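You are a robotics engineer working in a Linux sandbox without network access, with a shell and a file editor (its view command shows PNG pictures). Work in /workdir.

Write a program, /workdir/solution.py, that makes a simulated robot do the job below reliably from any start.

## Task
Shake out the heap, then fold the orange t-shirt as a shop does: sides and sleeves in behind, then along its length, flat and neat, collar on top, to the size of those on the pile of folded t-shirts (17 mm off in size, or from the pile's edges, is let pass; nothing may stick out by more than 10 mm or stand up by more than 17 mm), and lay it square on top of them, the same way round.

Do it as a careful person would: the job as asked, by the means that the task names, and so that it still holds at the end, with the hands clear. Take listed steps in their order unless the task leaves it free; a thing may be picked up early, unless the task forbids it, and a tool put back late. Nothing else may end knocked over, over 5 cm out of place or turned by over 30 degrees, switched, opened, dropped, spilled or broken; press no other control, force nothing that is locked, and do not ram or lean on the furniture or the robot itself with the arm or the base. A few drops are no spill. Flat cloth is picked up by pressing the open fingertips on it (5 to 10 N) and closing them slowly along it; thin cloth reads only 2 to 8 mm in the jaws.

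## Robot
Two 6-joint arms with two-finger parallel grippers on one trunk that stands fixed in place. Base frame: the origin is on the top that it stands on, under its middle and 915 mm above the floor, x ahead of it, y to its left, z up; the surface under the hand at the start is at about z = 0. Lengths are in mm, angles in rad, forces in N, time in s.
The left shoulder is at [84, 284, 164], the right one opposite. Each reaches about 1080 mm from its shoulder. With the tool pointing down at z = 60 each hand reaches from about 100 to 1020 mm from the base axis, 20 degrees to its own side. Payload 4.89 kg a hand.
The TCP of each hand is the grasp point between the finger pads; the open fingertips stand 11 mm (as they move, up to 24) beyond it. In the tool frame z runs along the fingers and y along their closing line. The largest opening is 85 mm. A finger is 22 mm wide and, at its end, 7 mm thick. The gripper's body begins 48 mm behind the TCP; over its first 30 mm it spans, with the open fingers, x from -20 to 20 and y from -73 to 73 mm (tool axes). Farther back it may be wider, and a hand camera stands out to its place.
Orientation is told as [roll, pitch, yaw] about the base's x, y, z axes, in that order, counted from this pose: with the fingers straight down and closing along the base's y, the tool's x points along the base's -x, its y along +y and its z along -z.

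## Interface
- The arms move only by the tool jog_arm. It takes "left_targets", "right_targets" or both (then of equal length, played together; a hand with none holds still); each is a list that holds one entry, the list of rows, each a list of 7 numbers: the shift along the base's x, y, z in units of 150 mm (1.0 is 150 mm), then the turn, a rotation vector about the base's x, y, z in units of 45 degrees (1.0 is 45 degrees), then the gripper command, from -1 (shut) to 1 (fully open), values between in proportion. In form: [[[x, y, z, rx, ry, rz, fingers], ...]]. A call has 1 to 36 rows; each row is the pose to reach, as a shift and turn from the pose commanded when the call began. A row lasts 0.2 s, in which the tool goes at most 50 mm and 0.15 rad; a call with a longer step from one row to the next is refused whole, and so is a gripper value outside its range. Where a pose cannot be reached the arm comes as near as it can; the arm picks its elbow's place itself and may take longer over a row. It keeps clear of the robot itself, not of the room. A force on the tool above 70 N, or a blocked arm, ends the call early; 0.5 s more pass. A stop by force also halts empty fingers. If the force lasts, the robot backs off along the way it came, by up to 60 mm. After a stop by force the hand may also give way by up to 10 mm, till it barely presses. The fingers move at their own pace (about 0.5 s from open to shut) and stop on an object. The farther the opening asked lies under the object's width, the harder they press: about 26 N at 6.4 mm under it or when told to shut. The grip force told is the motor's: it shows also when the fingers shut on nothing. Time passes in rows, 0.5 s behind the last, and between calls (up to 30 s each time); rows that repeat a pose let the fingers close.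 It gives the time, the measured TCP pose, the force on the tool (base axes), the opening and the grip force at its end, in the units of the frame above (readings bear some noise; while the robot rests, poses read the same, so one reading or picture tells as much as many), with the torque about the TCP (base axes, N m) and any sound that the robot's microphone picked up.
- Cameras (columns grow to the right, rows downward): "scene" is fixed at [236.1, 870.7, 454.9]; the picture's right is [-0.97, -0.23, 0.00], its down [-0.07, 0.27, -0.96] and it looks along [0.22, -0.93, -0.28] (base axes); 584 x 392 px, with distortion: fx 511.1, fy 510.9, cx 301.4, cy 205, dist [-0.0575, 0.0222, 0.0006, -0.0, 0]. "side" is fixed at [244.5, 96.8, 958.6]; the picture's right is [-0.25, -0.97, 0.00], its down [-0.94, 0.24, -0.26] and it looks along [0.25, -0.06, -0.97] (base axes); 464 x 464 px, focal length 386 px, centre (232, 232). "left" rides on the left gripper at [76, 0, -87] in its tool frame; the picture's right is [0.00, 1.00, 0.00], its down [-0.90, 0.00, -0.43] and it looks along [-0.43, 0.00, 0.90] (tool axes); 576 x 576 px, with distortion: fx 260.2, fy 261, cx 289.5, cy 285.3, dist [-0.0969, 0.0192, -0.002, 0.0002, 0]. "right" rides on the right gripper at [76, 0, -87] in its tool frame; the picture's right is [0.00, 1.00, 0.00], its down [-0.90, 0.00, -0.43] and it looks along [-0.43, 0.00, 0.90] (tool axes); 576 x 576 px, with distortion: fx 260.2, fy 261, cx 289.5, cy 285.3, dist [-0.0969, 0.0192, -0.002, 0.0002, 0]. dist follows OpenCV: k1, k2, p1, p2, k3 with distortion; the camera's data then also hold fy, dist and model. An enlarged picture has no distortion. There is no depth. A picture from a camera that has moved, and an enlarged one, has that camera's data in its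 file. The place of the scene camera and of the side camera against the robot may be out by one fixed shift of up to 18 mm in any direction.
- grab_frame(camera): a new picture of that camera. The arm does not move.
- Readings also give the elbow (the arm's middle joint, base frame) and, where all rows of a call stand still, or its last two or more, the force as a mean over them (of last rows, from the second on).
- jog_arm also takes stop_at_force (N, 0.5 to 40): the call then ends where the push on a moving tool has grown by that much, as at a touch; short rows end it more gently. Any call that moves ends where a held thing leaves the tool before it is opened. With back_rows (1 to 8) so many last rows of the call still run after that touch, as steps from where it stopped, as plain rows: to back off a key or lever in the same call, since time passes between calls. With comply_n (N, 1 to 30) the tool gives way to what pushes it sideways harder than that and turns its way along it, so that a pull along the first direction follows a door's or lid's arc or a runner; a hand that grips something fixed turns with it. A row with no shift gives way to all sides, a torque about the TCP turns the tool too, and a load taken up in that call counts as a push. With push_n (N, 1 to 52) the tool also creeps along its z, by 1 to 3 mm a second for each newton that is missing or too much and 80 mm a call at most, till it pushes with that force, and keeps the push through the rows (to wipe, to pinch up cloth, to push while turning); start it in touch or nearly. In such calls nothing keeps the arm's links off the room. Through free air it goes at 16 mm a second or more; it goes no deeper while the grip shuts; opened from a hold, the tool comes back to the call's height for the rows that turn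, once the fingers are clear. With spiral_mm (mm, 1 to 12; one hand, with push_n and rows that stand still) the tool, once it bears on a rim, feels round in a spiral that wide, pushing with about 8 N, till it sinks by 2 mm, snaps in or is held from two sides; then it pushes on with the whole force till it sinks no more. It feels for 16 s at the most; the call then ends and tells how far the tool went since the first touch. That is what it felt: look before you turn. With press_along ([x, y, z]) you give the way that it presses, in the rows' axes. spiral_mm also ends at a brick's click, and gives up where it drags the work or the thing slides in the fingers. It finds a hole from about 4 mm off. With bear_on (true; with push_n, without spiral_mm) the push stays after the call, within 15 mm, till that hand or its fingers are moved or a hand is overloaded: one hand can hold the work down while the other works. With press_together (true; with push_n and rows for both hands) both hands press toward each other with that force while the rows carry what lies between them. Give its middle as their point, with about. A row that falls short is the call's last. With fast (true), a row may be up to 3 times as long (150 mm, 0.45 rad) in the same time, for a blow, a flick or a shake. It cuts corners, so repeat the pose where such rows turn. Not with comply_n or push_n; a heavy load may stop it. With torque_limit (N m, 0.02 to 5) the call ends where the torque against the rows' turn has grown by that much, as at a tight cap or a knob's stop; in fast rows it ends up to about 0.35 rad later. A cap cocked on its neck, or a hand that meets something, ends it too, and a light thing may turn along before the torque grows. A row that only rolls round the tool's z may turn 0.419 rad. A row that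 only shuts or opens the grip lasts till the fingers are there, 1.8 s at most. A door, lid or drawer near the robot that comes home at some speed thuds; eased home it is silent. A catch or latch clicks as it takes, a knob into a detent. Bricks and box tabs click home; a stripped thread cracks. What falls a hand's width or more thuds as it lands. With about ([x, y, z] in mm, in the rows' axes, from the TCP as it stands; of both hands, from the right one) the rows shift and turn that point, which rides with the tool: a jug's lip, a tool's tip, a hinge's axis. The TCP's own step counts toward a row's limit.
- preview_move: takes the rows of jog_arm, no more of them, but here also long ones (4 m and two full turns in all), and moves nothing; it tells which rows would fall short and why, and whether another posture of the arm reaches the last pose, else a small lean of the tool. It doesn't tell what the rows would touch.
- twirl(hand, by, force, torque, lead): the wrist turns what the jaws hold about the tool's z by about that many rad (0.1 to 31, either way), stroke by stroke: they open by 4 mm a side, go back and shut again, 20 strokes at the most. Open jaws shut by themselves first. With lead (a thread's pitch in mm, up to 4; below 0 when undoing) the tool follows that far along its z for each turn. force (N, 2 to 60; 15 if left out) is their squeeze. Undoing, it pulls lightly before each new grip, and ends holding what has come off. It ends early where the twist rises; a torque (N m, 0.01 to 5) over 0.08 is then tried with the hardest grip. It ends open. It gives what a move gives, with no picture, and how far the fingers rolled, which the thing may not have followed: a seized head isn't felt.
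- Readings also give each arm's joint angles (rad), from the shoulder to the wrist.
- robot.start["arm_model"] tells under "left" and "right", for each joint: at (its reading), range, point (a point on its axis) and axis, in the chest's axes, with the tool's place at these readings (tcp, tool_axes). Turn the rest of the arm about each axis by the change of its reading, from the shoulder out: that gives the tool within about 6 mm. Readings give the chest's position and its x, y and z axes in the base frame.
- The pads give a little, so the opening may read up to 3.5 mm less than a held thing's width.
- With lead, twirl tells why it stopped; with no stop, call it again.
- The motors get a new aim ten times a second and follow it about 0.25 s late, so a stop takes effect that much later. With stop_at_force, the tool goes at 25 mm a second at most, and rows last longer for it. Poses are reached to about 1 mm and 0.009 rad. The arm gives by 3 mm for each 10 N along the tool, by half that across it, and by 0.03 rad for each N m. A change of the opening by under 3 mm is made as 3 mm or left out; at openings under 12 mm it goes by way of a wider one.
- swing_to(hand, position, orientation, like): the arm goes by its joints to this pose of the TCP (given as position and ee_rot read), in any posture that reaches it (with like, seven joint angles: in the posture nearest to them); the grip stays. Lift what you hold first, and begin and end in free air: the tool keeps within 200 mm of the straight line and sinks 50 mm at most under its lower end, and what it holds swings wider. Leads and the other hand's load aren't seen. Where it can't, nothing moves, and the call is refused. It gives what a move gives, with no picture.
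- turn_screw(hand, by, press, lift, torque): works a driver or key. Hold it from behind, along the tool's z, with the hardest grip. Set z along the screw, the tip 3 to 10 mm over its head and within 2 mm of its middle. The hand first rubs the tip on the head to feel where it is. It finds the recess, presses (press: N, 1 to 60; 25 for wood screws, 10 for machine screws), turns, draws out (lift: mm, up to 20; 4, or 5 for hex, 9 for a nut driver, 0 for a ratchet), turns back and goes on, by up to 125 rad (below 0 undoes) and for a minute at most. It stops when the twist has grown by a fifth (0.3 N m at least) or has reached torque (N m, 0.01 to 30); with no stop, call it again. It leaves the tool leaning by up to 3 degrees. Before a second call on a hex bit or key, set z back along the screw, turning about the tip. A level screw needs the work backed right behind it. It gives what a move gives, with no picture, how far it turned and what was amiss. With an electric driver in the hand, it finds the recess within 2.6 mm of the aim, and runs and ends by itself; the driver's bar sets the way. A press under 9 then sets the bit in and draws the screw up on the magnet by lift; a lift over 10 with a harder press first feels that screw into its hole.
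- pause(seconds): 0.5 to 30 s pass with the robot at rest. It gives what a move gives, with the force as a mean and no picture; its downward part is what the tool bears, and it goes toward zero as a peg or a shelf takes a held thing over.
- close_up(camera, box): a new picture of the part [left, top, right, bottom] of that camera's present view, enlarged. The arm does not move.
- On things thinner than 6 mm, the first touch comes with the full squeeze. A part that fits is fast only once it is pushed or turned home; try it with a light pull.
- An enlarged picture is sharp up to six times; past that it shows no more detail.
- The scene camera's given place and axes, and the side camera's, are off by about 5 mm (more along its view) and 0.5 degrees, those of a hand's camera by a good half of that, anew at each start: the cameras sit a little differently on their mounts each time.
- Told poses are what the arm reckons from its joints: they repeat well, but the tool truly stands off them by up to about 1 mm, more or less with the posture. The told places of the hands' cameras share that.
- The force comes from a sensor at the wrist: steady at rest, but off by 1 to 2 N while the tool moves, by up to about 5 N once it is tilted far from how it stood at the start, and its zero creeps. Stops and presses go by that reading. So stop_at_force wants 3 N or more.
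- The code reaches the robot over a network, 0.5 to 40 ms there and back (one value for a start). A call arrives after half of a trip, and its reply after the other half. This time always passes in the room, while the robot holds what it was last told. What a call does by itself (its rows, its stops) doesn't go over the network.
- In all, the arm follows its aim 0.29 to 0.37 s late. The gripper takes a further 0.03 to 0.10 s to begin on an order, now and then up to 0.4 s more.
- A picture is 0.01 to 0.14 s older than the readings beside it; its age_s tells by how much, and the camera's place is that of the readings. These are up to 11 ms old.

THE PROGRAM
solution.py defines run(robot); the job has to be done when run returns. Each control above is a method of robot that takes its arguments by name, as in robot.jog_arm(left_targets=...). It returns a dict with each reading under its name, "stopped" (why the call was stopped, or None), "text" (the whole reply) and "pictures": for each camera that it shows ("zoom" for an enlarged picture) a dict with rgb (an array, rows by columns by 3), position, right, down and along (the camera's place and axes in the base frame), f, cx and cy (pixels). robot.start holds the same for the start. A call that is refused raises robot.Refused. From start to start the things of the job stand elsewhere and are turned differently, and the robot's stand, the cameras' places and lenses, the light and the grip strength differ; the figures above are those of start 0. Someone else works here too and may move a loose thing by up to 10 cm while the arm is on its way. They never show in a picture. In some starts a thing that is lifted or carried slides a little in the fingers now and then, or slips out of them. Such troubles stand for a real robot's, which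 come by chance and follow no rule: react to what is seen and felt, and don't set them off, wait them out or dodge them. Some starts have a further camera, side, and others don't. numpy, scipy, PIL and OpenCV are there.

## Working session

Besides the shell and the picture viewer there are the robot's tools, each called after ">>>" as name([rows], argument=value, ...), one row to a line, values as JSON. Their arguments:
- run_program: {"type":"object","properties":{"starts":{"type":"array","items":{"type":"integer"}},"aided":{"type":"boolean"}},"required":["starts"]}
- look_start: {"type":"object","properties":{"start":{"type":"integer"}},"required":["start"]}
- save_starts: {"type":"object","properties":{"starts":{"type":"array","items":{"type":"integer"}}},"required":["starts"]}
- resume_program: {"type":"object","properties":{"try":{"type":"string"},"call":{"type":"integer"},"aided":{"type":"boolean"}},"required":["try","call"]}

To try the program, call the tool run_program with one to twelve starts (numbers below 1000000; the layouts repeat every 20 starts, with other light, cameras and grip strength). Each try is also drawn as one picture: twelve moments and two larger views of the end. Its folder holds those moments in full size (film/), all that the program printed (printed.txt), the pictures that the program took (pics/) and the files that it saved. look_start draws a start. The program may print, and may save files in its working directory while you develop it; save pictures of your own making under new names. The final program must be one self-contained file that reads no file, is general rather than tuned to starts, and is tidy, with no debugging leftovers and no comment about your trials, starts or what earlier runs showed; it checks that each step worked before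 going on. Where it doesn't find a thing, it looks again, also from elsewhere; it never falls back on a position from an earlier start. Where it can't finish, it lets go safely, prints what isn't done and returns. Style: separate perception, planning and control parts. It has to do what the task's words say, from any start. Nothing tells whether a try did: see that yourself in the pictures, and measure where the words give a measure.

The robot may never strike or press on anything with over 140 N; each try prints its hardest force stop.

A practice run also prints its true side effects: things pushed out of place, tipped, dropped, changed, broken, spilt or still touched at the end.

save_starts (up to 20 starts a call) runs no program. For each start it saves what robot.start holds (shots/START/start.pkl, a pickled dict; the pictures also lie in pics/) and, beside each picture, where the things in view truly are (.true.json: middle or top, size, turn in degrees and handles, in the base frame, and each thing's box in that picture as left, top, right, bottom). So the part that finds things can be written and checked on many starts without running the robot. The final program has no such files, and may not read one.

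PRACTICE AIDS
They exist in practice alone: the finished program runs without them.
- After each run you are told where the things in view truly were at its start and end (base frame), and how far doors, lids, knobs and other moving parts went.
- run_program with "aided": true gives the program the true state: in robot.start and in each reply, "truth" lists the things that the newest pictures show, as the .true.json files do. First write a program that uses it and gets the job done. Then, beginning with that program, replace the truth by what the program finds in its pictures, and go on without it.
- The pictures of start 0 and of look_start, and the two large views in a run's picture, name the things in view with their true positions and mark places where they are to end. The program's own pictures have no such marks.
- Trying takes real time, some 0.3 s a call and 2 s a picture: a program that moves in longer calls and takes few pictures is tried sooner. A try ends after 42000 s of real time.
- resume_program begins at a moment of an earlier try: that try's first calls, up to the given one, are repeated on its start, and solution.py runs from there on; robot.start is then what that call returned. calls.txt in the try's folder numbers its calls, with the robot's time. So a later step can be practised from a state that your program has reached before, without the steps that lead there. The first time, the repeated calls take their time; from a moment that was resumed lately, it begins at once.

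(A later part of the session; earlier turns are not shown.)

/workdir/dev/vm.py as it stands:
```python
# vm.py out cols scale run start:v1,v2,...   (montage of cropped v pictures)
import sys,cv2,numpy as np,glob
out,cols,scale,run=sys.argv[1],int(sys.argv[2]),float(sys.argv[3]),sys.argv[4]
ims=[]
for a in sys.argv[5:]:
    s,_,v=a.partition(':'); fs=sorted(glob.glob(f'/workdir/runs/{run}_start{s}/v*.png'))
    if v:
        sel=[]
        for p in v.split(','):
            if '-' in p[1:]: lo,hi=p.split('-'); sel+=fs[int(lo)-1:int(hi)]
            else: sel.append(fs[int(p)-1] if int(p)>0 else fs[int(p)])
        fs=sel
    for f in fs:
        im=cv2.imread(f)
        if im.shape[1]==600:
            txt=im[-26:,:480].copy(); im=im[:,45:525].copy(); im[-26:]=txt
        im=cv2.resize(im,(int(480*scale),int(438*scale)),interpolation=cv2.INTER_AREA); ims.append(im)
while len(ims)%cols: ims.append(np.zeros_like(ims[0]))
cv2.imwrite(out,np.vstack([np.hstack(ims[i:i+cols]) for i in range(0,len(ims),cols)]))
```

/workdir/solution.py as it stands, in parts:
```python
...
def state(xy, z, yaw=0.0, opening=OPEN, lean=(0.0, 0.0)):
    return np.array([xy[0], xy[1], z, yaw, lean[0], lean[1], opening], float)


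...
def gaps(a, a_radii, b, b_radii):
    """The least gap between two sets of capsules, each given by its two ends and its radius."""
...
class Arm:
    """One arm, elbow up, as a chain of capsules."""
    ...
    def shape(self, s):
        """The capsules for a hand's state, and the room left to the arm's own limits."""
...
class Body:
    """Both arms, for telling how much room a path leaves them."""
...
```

View /tmp/m.png

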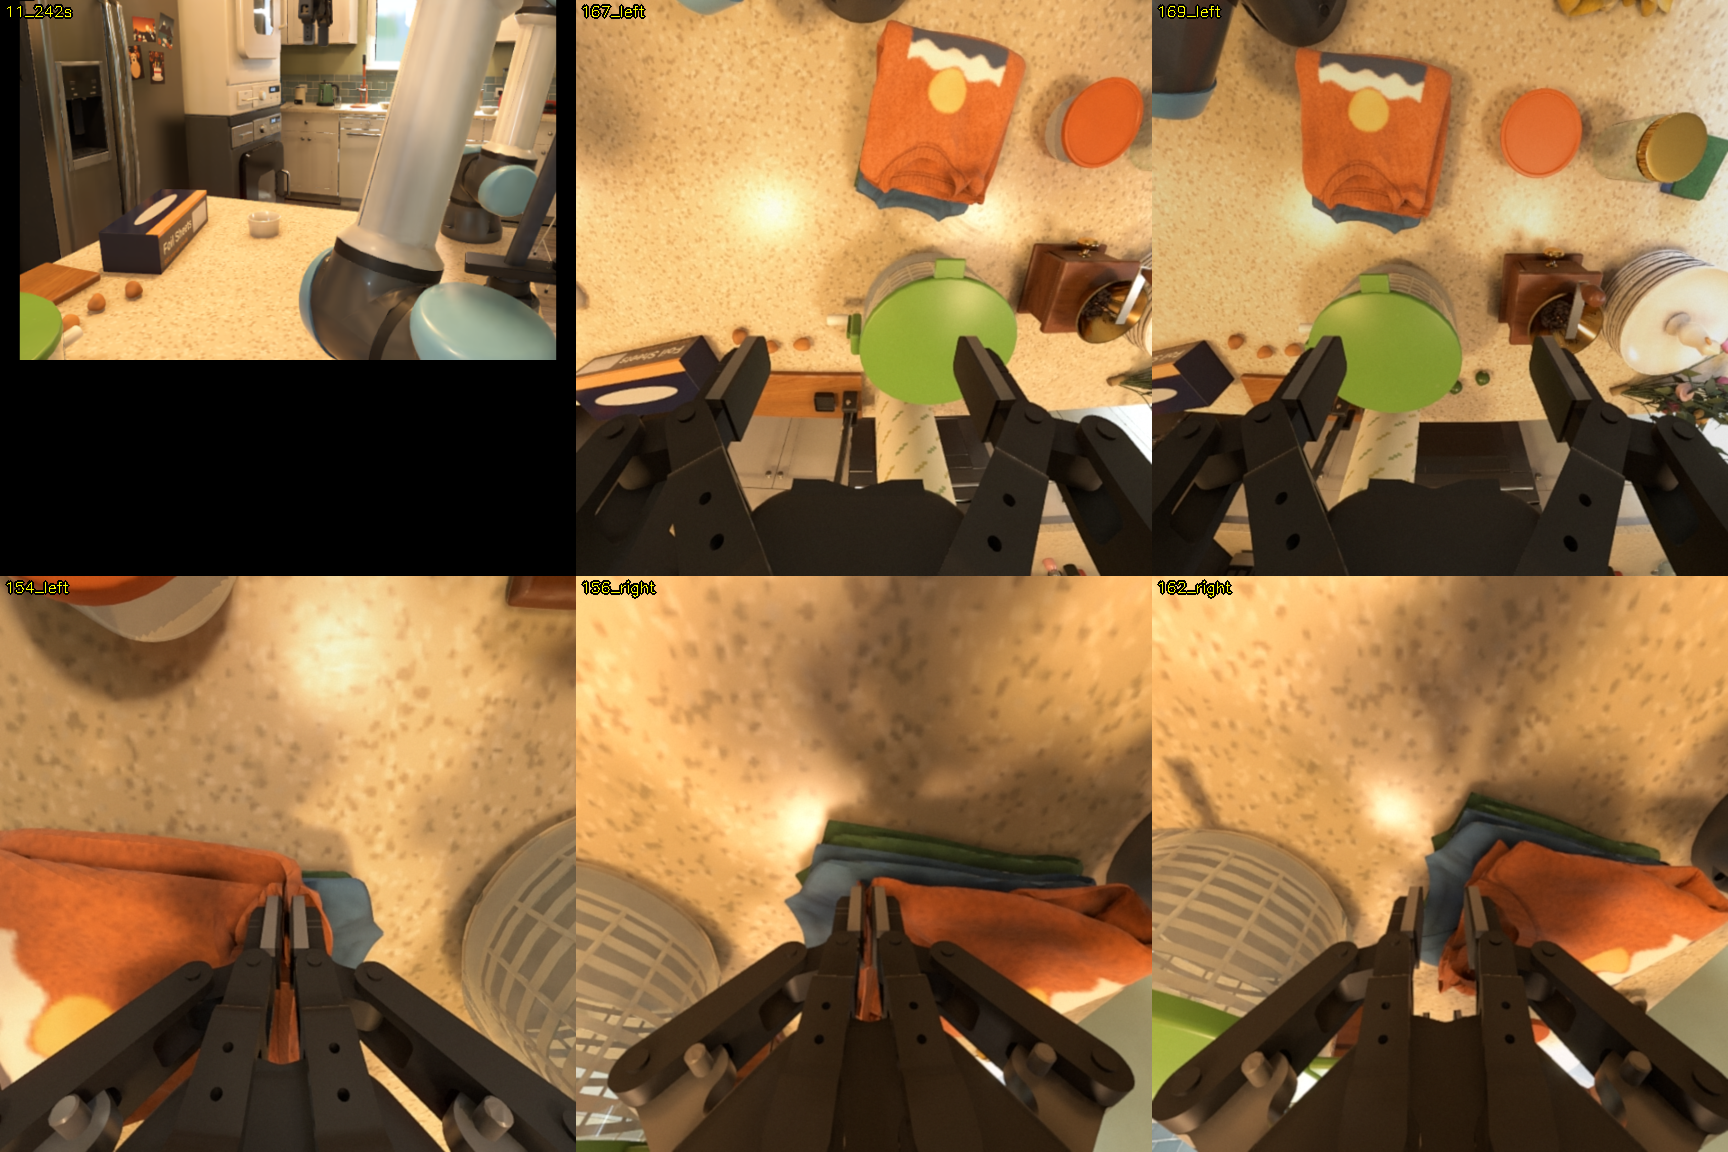

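```bash
cd /workdir && for s in 0 2 4 5 6 7 9 10 11 13 15 16; do echo "== $s: $(grep -E '^  v|SETBACK|GAVE' runs/010_start$s/log.txt | sed -E 's/^  v[0-9]+ s[0-9]+ //; s/SETBACK (.{22}).*/!\1/' | tr '\n' '|' | cut -c1-520)"; done
cat > /tmp/t7.py <<'E'
import pickle,os
os.chdir('/tmp')
exec(open('/workdir/solution.py').read())
st=pickle.load(open('/workdir/shots/6/start.pkl','rb')); b=Body(st); A=b.arms['left']
print(A.base,A.offsets,A.upper,A.fore,A.link,A.tool)
s=state((171,576),275,-np.pi/2,0,(-0.92,0.07))
P,room=A.shape(s); print(P[:4].round(),room)
print('gap',gaps(P[:3],Arm.RADII[:3],np.array([[[150,409,60],[150,409,260.]]]),np.array([0.])))
E
python3 /tmp/t7.py
```

```text
== 0: v1 dangle right|v2 dangle left|v3 reach 442|v4 m864 b199 s23 f0 sho 115 [0 1]|v5 m1098 b13 s77 f1 hem -71 [1 0]|v6 m1350 b25 s11 f0 sho -5 [-1  0]|!stopped in row 8 (left|v7 m1362 b27 s11 f0 hem -4 [1 0]|v8 m1224 b7 s51 f0 sho 0 [-1  0]|!the fingers do not hol|v9 m1272 b5 s52 f0 hem 0 [1 0]|v10 m1266 b6 s50 f0 flat|v11 side 1 cuff 0.3|v12 side -1 cuff 0.3|v13 strip 181 x 445|v14 packet 194 x 218|v15 301 x 251 off -24 -53 -12|
== 2: v1 dangle right|v2 reach 448|v3 m786 b141 s104 f0 hem 3 [1 0]|v4 m1278 b4 s55 f0 sho -0 [-1  0]|v5 m1458 b6 s51 f0 hem 4 [1 0]|v6 m1278 b5 s55 f0 sho 1 [-1  0]|v7 m1422 b6 s58 f0 hem 2 [1 0]|v8 m1200 b14 s57 f0 sho 0 [-1  0]|v9 m1272 b8 s52 f0 flat|v10 side 1 cuff 0.3|v11 side -1 cuff 0.3|GAVE UP the fingers do not hold the cloth|
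== 4: v1 dangle right|v2 dangle left|v3 reach 456|v4 m828 b207 s73 f0 sea 120 [0 1]|v5 m780 b20 s41 f1 corners|v6 m852 b63 s37 f1 sho -109 [-1  0]|v7 m750 b78 s45 f0 corners|v8 m876 b60 s12 f0 sho -80 [-1  0]|v9 m948 b32 s29 f0 sea -2 [-1  0]|v10 m1032 b26 s42 f0 sho 3 [-1  0]|v11 m954 b41 s41 f0 sea -2 [-1  0]|GAVE UP the shirt does not lie flat|
== 5: v1 dangle right|v2 reach 445|v3 m696 b159 s111 f0 corners|!the fingers do not hol|v4 m702 b157 s103 f0 corners|!stopped in row 7 (righ|v5 m672 b157 s109 f0 corners|v6 m456 a115 corners|v7 m522 a124 corners|v8 m678 b98 s18 f1 sho -108 [-1  0]|v9 m708 b42 s80 f0 sho -2 [-1  0]|v10 m666 b40 s81 f0 sho -1 [-1  0]|GAVE UP the shirt does not lie flat|
== 6: v1 dangle right|v2 dangle left|v3 reach 432|v4 m738 b209 s103 f0 corners|v5 m846 b163 s16 f1 sho 105 [-1  0]|!the fingers do not hol|v6 m846 b164 s20 f1 sho 106 [-1  0]|!the fingers do not hol|v7 m654 b171 s26 f1 sho 106 [-1  0]|v8 m552 b58 s63 f0 sho 2 [-1  0]|v9 m888 b19 s49 f0 sho -1 [-1  0]|v10 m762 b39 s42 f0 sho 5 [-1  0]|v11 m1104 b11 s52 f0 flat|v12 side 1 cuff 0.85|v13 side -1 cuff 0.85|v14 strip 192 x 436|v15 packet 200 x 229|v16 204 x 208 off 3 18 -12|
== 7: v1 dangle right|v2 reach 457|v3 m876 b131 s92 f0 hem 0 [1 0]|v4 m1254 b5 s41 f1 sho 77 [0 1]|v5 m924 b25 s93 f0 sho 102 [-1  0]|v6 m876 b35 s65 f0 sho -0 [-1  0]|v7 m816 b15 s97 f0 hem 1 [1 0]|v8 m1380 b5 s61 f0 sho 0 [-1  0]|v9 m714 b23 s74 f0 corners|v10 m1104 b53 s29 f0 sho 87 [-1  0]|GAVE UP the shirt does not lie flat|
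== 9: v1 dangle right|v2 reach 432|v3 m408 a53 corners|v4 dangle right|v5 reach 455|v6 m816 b203 s106 f0 corners|v7 m774 b113 s16 f1 sho 101 [-1  0]|v8 m786 b34 s68 f0 hem -2 [1 0]|v9 dangle left|v10 reach 453|v11 m780 b184 s48 f0 sho 110 [0 1]|v12 m1014 b20 s15 f1 hem -73 [1 0]|GAVE UP the shirt does not lie flat|
== 10: v1 dangle right|v2 reach 465|v3 m816 b138 s100 f0 hem -0 [1 0]|v4 m1296 b6 s40 f1 sho 72 [0 1]|v5 m828 b55 s69 f0 sho 104 [-1  0]|v6 m1008 b39 s46 f0 sho -1 [-1  0]|v7 m816 b31 s64 f0 sho -0 [-1  0]|v8 m834 b14 s58 f0 hem -0 [1 0]|v9 m1038 b23 s63 f0 sho 1 [-1  0]|!the fingers do not hol|v10 m972 b25 s62 f0 flat|v11 side 1 cuff 0.6|v12 side -1 cuff 0.6|v13 strip 209 x 438|GAVE UP stopped in row 3 (right hand): the force on the tool passed its limit at 70 N (the readings are from after the stop); the commanded pose 
== 11: v1 dangle right|v2 dangle left|v3 reach 398|v4 m324 a51 corners|v5 m438 a94 corners|v6 m570 b79 s41 f1 sea 104 [-1  0]|v7 m840 b23 s43 f0 sho -2 [-1  0]|v8 m1134 b17 s46 f0 sho -0 [-1  0]|v9 m1290 b10 s31 f0 flat|v10 side 1 cuff 0.85|v11 side -1 cuff 0.85|v12 strip 191 x 437|v13 packet 197 x 224|v14 284 x 203 off -7 -61 -12|
== 13: v1 dangle right|v2 reach 460|v3 m798 b141 s103 f0 hem 1 [1 0]|v4 m1152 b9 s64 f1 sho 74 [0 1]|v5 m732 b95 s50 f0 hem 102 [1 0]|v6 m882 b39 s63 f0 sho 1 [-1  0]|v7 m972 b21 s41 f0 sho -2 [-1  0]|v8 m960 b29 s37 f0 sho -1 [-1  0]|v9 m1122 b23 s33 f0 flat|v10 side 1 cuff 0.85|v11 side -1 cuff 0.85|v12 strip 200 x 434|v13 packet 207 x 240|GAVE UP the arms cannot reach the shirt|
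== 15: v1 dangle right|v2 reach 461|v3 m816 b139 s100 f0 hem 2 [1 0]|v4 m1272 b4 s63 f0 sho -1 [-1  0]|v5 m1032 b23 s45 f0 sho 3 [-1  0]|v6 m876 b35 s29 f0 sho 0 [-1  0]|v7 m996 b31 s30 f0 sho 2 [-1  0]|v8 m966 b30 s28 f0 sho 1 [-1  0]|v9 m954 b23 s15 f0 flat|v10 side 1 cuff 0.6|v11 side -1 cuff 0.6|v12 strip 190 x 429|v13 packet 202 x 227|v14 212 x 205 off 23 -12 2|
== 16: v1 dangle right|v2 reach 483|v3 m720 b209 s66 f0 sho 115 [0 1]|v4 m984 b12 s86 f0 hem 109 [1 0]|v5 m1230 b9 s63 f0 sho -1 [-1  0]|v6 m1074 b13 s68 f0 hem 1 [1 0]|v7 m1278 b5 s59 f0 sho -0 [-1  0]|v8 m1122 b15 s63 f0 hem 1 [1 0]|v9 m1266 b5 s60 f0 sho 1 [-1  0]|v10 m1224 b6 s65 f0 hem 1 [1 0]|GAVE UP the shirt does not lie flat|
[ 60.  420.  164.2] [-137.9678    -6.99682 -134.03549] 425.0454762886589 392.0077968512026 99.97712999999997 242.1082
[[[ 60. 420.   0.]
  [ 60. 420. 164.]]

 [[ 60. 420. 164.]
  [163. 329. 164.]]

 [[163. 329. 164.]
  [ 60. 212. 560.]]

 [[ 60. 212. 560.]
  [-43. 303. 560.]]] 31.389963365004235
gap -8.706725040582477
```

```bash
cd /workdir && python3 dev/vm.py /tmp/m.png 4 0.85 010 0:4 2:3 4:4 5:3 6:4 7:3 9:6 9:11 10:3 11:4 13:3 16:3; for a in 0:4 2:3 4:4 5:3 6:4 7:3 9:6 9:11 10:3 11:4 13:3 16:3; do s=${a%:*}; v=${a#*:}; echo "$a $(grep -A1 "^  v$v s" runs/010_start$s/log.txt | tail -1 | cut -c10-125)"; done
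```

```text
0:4  [[250, 244, 2], [438, 62, 17], [255, -223, 9], [582, 138, 8]] neck [491.0, -105.0, 2.0] open 0.7 top 33.0 {'corners
2:3  [[568, 179, 2], [551, -135, 10], [282, -204, 5], [301, 264, 8]] neck [370.0, 23.0, 6.0] open 0.71 top 33.0 {'corner
4:4  [[285, 284, 3], [471, 39, 17], [237, -243, 18], [559, 106, 5]] neck [449.0, -128.0, 2.0] open 0.64 top 25.0 {'corne
5:3  [[251, 261, 2], [421, 48, 17], [284, -231, 20], [492, 113, 7]] neck [396.0, -126.0, 2.0] open 0.58 top 37.0 {'corne
6:4  [[279, 260, 2], [459, 47, 8], [219, -211, 4], [537, 59, 7]] neck [395.0, -157.0, 2.0] open 0.57 top 43.0 {'corners'
7:3  [[556, -121, 2], [560, 186, 5], [297, 267, 13], [273, -191, 12]] neck [362.0, 40.0, 6.0] open 0.72 top 24.0 {'corne
9:6  [[253, 253, 6], [469, 28, 11], [286, -260, 2], [546, 92, 2]] neck [452.0, -146.0, 2.0] open 0.59 top 34.0 {'corners
9:11  [[279, 266, 8], [450, 51, 8], [242, -216, 5], [521, 177, 7]] neck [454.0, -74.0, 2.0] open 0.63 top 35.0 {'corners'
10:3  [[555, -123, 2], [554, 187, 10], [305, 263, 4], [279, -191, 10]] neck [369.0, 29.0, 6.0] open 0.7 top 28.0 {'corner
11:4  [[301, 226, 1], [432, 12, 2], [247, -202, 5], [280, 229, 17]] neck [340.0, 11.0, 6.0] open 0.36 top 58.0 {'corners'
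13:3  [[549, -116, 3], [556, 193, 12], [303, 268, 1], [267, -179, 14]] neck [374.0, 41.0, 7.0] open 0.69 top 25.0 {'corne
16:3  [[460, 61, 9], [285, 293, 7], [554, 156, 3], [273, -193, 9]] neck [476.0, -86.0, 2.0] open 0.63 top 40.0 {'corners'
```

View /tmp/m.png

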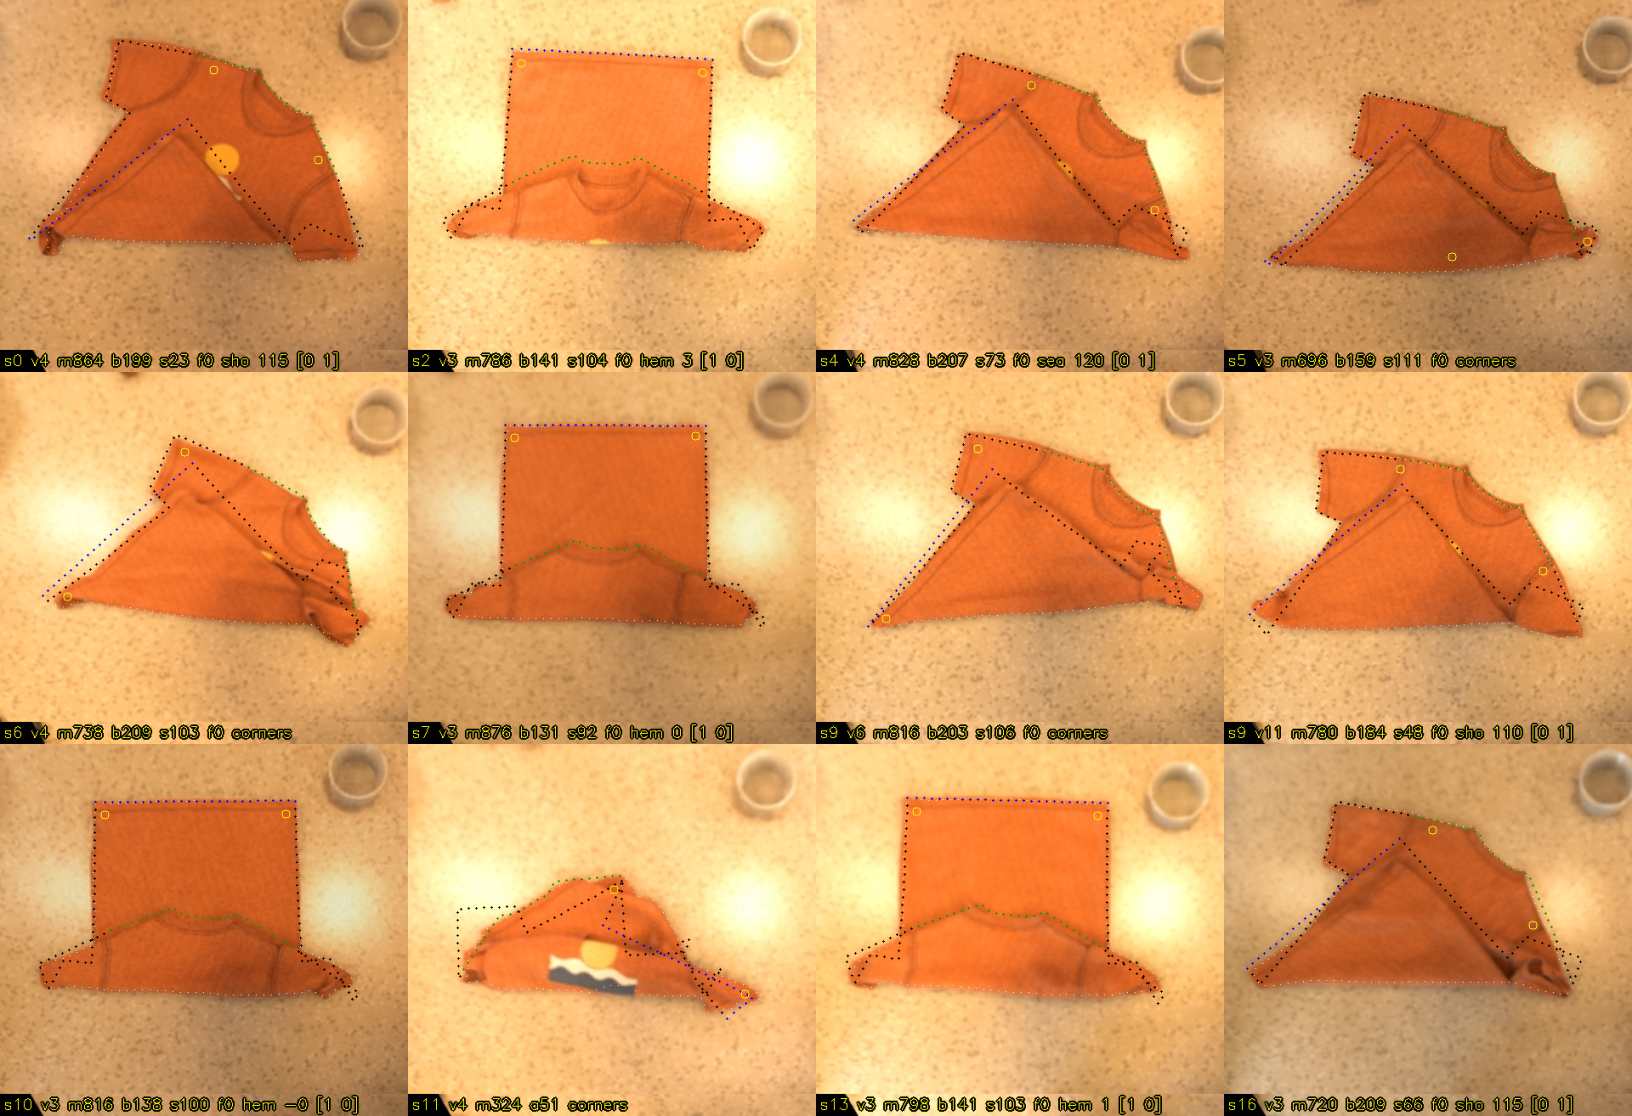

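```bash
cd /workdir && python3 - <<'E'
import json,glob,numpy as np
for s in range(20):
    T={}
    for f in glob.glob(f'shots/{s}/pics/*.true.json'):
        for o in json.load(open(f))['things']: T[o['name']]=o
    if s==0: print([(k,v.get('centre'),v.get('size')) for k,v in T.items() if v.get('centre') and v['centre'][0]<800 and abs(v['centre'][1])<900])
    out=[]
    for k,o in T.items():
        if 'foil' in k:
            c=np.array(o['centre'][:2]);a=np.radians(o['yaw']);R=np.array([[np.cos(a),-np.sin(a)],[np.sin(a),np.cos(a)]])
            C=[c+R@(np.array(o['size'][:2])*[i,j]/2) for i in(1,-1) for j in(1,-1)];C.sort(key=lambda p:p[0]);out.append(('foil',np.round(C[:2]).astype(int).tolist()))
        if 'ramekin' in k: out.append(('ram',o['centre'][:2]))
        if 'spinner' in k: out.append((k[-8:],o.get('centre',[0,0])[:2],o.get('handles')))
        if 'blue' in k: out.append(('blue',o['centre'][:2],o['yaw']+90))
    print(s,*sorted(out,key=lambda x:x[0]))
E
grep -h '^pile' runs/010_start*/log.txt | sed -E "s/\{'name.*'centre'://; s/'size.*'yaw'://; s/'tilt.*//"; grep -h heights runs/010_start*/log.txt | sed 's/np.float64//g' | cut -c1-60 | tr '\n' ' '
```

```text
[('orange t-shirt', [358.0, 80.0, 35.0], None), ('salad spinner lid', [578.0, 530.0, 148.0], None), ('salad spinner crank', [580.0, 375.0, 69.0], None), ('salad spinner basket', [580.0, 530.0, 63.0], None), ('salad spinner', [580.0, 522.0, 70.0], [255.0, 240.0, 140.0]), ('paper towel roll', [792.0, 495.0, 140.0], [126.0, 120.0, 280.0]), ('walnut', [674.0, 141.0, 14.0], [38.0, 32.0, 31.0]), ('sealed box of foil sheets', [765.0, -100.0, 45.0], [340.0, 130.0, 90.0]), ('ramekin', [592.0, -240.0, 23.0], [86.0, 86.0, 45.0]), ('folded blue t-shirt', [299.0, 514.0, 31.0], [189.0, 229.0, 21.0]), ('folded green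 t-shirt', [304.0, 513.0, 10.0], [189.0, 229.0, 21.0])]
0 (' spinner', [580.0, 522.0], None) ('blue', [299.0, 514.0], 5.0) ('er crank', [580.0, 375.0], [[580.0, 365.0, 62.0]]) ('foil', [[661, 49], [743, -281]]) ('nner lid', [578.0, 530.0], [[445.0, 530.0, 147.0]]) ('r basket', [580.0, 530.0], None) ('ram', [592.0, -240.0])
1 (' spinner', [580.0, 522.0], None) ('blue', [306.0, 584.0], 23.0) ('er crank', [580.0, 375.0], [[580.0, 365.0, 62.0]]) ('foil', [[661, 49], [743, -281]]) ('nner lid', [578.0, 530.0], [[445.0, 530.0, 147.0]]) ('r basket', [580.0, 530.0], None) ('ram', [583.0, -265.0])
2 (' spinner', [580.0, 522.0], None) ('blue', [273.0, 518.0], -19.0) ('er crank', [580.0, 375.0], [[580.0, 365.0, 62.0]]) ('foil', [[661, 49], [743, -281]]) ('nner lid', [578.0, 530.0], [[445.0, 530.0, 147.0]]) ('r basket', [580.0, 530.0], None) ('ram', [571.0, -223.0])
3 (' spinner', [580.0, 522.0], None) ('er crank', [580.0, 375.0], [[580.0, 365.0, 62.0]]) ('foil', [[661, 49], [743, -281]]) ('nner lid', [578.0, 530.0], [[445.0, 530.0, 147.0]]) ('r basket', [580.0, 530.0], None) ('ram', [587.0, -274.0])
4 (' spinner', [580.0, 522.0], None) ('blue', [284.0, 533.0], -13.0) ('er crank', [580.0, 375.0], [[580.0, 365.0, 62.0]]) ('foil', [[661, 49], [743, -281]]) ('nner lid', [578.0, 530.0], [[445.0, 530.0, 147.0]]) ('r basket', [580.0, 530.0], None) ('ram', [540.0, -270.0])
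5 (' spinner', [580.0, 522.0], None) ('blue', [300.0, 500.0], -10.0) ('er crank', [580.0, 375.0], [[580.0, 365.0, 62.0]]) ('foil', [[661, 49], [743, -281]]) ('nner lid', [578.0, 530.0], [[445.0, 530.0, 147.0]]) ('r basket', [580.0, 530.0], None) ('ram', [554.0, -256.0])
6 (' spinner', [580.0, 522.0], None) ('blue', [270.0, 503.0], 1.0) ('er crank', [580.0, 375.0], [[580.0, 365.0, 62.0]]) ('foil', [[661, 49], [743, -281]]) ('nner lid', [578.0, 530.0], [[445.0, 530.0, 147.0]]) ('r basket', [580.0, 530.0], None) ('ram', [559.0, -247.0])
7 (' spinner', [580.0, 522.0], None) ('blue', [305.0, 506.0], 4.0) ('er crank', [580.0, 375.0], [[580.0, 365.0, 62.0]]) ('foil', [[661, 49], [743, -281]]) ('nner lid', [578.0, 530.0], [[445.0, 530.0, 147.0]]) ('r basket', [580.0, 530.0], None) ('ram', [582.0, -240.0])
8 (' spinner', [580.0, 522.0], None) ('blue', [360.0, 621.0], -4.0) ('er crank', [580.0, 375.0], [[580.0, 365.0, 62.0]]) ('foil', [[661, 49], [743, -281]]) ('nner lid', [578.0, 530.0], [[445.0, 530.0, 147.0]]) ('r basket', [580.0, 530.0], None) ('ram', [563.0, -242.0])
9 (' spinner', [580.0, 522.0], None) ('blue', [291.0, 510.0], -6.0) ('er crank', [580.0, 375.0], [[580.0, 365.0, 62.0]]) ('foil', [[661, 49], [743, -281]]) ('nner lid', [578.0, 530.0], [[445.0, 530.0, 147.0]]) ('r basket', [580.0, 530.0], None) ('ram', [582.0, -243.0])
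10 (' spinner', [580.0, 522.0], None) ('blue', [304.0, 499.0], 4.0) ('er crank', [580.0, 375.0], [[580.0, 365.0, 62.0]]) ('foil', [[661, 49], [743, -281]]) ('nner lid', [578.0, 530.0], [[445.0, 530.0, 147.0]]) ('r basket', [580.0, 530.0], None) ('ram', [586.0, -217.0])
11 (' spinner', [580.0, 522.0], None) ('blue', [283.0, 502.0], -10.0) ('er crank', [580.0, 375.0], [[580.0, 365.0, 62.0]]) ('foil', [[661, 49], [743, -281]]) ('nner lid', [578.0, 530.0], [[445.0, 530.0, 147.0]]) ('r basket', [580.0, 530.0], None) ('ram', [569.0, -214.0])
12 (' spinner', [580.0, 522.0], None) ('er crank', [580.0, 375.0], [[580.0, 365.0, 62.0]]) ('foil', [[661, 49], [743, -281]]) ('nner lid', [578.0, 530.0], [[445.0, 530.0, 147.0]]) ('r basket', [580.0, 530.0], None) ('ram', [561.0, -279.0])
13 (' spinner', [580.0, 522.0], None) ('blue', [296.0, 527.0], -16.0) ('er crank', [580.0, 375.0], [[580.0, 365.0, 62.0]]) ('foil', [[661, 49], [743, -281]]) ('nner lid', [578.0, 530.0], [[445.0, 530.0, 147.0]]) ('r basket', [580.0, 530.0], None) ('ram', [552.0, -221.0])
14 (' spinner', [580.0, 522.0], None) ('er crank', [580.0, 375.0], [[580.0, 365.0, 62.0]]) ('foil', [[661, 49], [743, -281]]) ('nner lid', [578.0, 530.0], [[445.0, 530.0, 147.0]]) ('r basket', [580.0, 530.0], None) ('ram', [557.0, -235.0])
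15 (' spinner', [580.0, 522.0], None) ('blue', [305.0, 526.0], -2.0) ('er crank', [580.0, 375.0], [[580.0, 365.0, 62.0]]) ('foil', [[661, 49], [743, -281]]) ('nner lid', [578.0, 530.0], [[445.0, 530.0, 147.0]]) ('r basket', [580.0, 530.0], None) ('ram', [584.0, -208.0])
16 (' spinner', [580.0, 522.0], None) ('blue', [275.0, 532.0], 23.0) ('er crank', [580.0, 375.0], [[580.0, 365.0, 62.0]]) ('foil', [[661, 49], [743, -281]]) ('nner lid', [578.0, 530.0], [[445.0, 530.0, 147.0]]) ('r basket', [580.0, 530.0], None) ('ram', [575.0, -257.0])
17 (' spinner', [580.0, 522.0], None) ('blue', [284.0, 527.0], 11.0) ('er crank', [580.0, 375.0], [[580.0, 365.0, 62.0]]) ('foil', [[661, 49], [743, -281]]) ('nner lid', [578.0, 530.0], [[445.0, 530.0, 147.0]]) ('r basket', [580.0, 530.0], None) ('ram', [540.0, -276.0])
18 (' spinner', [580.0, 522.0], None) ('blue', [285.0, 510.0], 13.0) ('er crank', [580.0, 375.0], [[580.0, 365.0, 62.0]]) ('foil', [[661, 49], [743, -281]]) ('nner lid', [578.0, 530.0], [[445.0, 530.0, 147.0]]) ('r basket', [580.0, 530.0], None) ('ram', [560.0, -274.0])
19 (' spinner', [580.0, 522.0], None) ('er crank', [580.0, 375.0], [[580.0, 365.0, 62.0]]) ('foil', [[661, 49], [743, -281]]) ('nner lid', [578.0, 530.0], [[445.0, 530.0, 147.0]]) ('r basket', [580.0, 530.0], None) ('ram', [591.0, -252.0])
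pile [289. 515.] 6.0 173 214 36.0  [299.0, 514.0, 31.0],  -85.0, 
pile [299. 500.] 4.7 171 213 36.0  [304.0, 499.0, 31.0],  -86.0, 
pile [280. 504.] -9.6 172 214 32.0  [283.0, 502.0, 31.0],  -100.0, 
pile [293. 528.] -15.8 174 214 28.0  [296.0, 527.0, 31.0],  -106.0, 
pile [297. 524.] -0.5 173 216 32.0  [305.0, 526.0, 31.0],  -92.0, 
pile [273. 531.] 23.4 173 215 32.0  [275.0, 532.0, 31.0],  -67.0, 
pile [270. 517.] -18.4 173 217 32.0  [273.0, 518.0, 31.0],  -109.0, 
pile [280. 532.] -12.0 175 216 28.0  [284.0, 533.0, 31.0],  -103.0, 
pile [296. 503.] -9.2 173 214 36.0  [300.0, 500.0, 31.0],  -100.0, 
pile [270. 501.] 1.2 172 213 40.0  [270.0, 503.0, 31.0],  -89.0, 
pile [306. 506.] 5.2 174 219 28.0  [305.0, 506.0, 31.0],  -86.0, 
pile [284. 514.] -5.1 172 214 32.0  [291.0, 510.0, 31.0],  -96.0, 
heights [(41.2), (39.400000000000006)] heights [(40.39999999999999), (39.3)] heights [(40.8), (40.7)] heights [(39.0), (40.099999999999994)] heights [(39.599999999999994), (41.0)] heights [(40.0), (39.2)] heights [(40.39999999999999), (40.8)] heights [(40.099999999999994), (41.5)] heights [(40.3), (39.5)] heights [(41.599999999999994), (40.39999999999999)] heights [(41.8), (41.8)] heights [(41.3), (41.5)] 
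```

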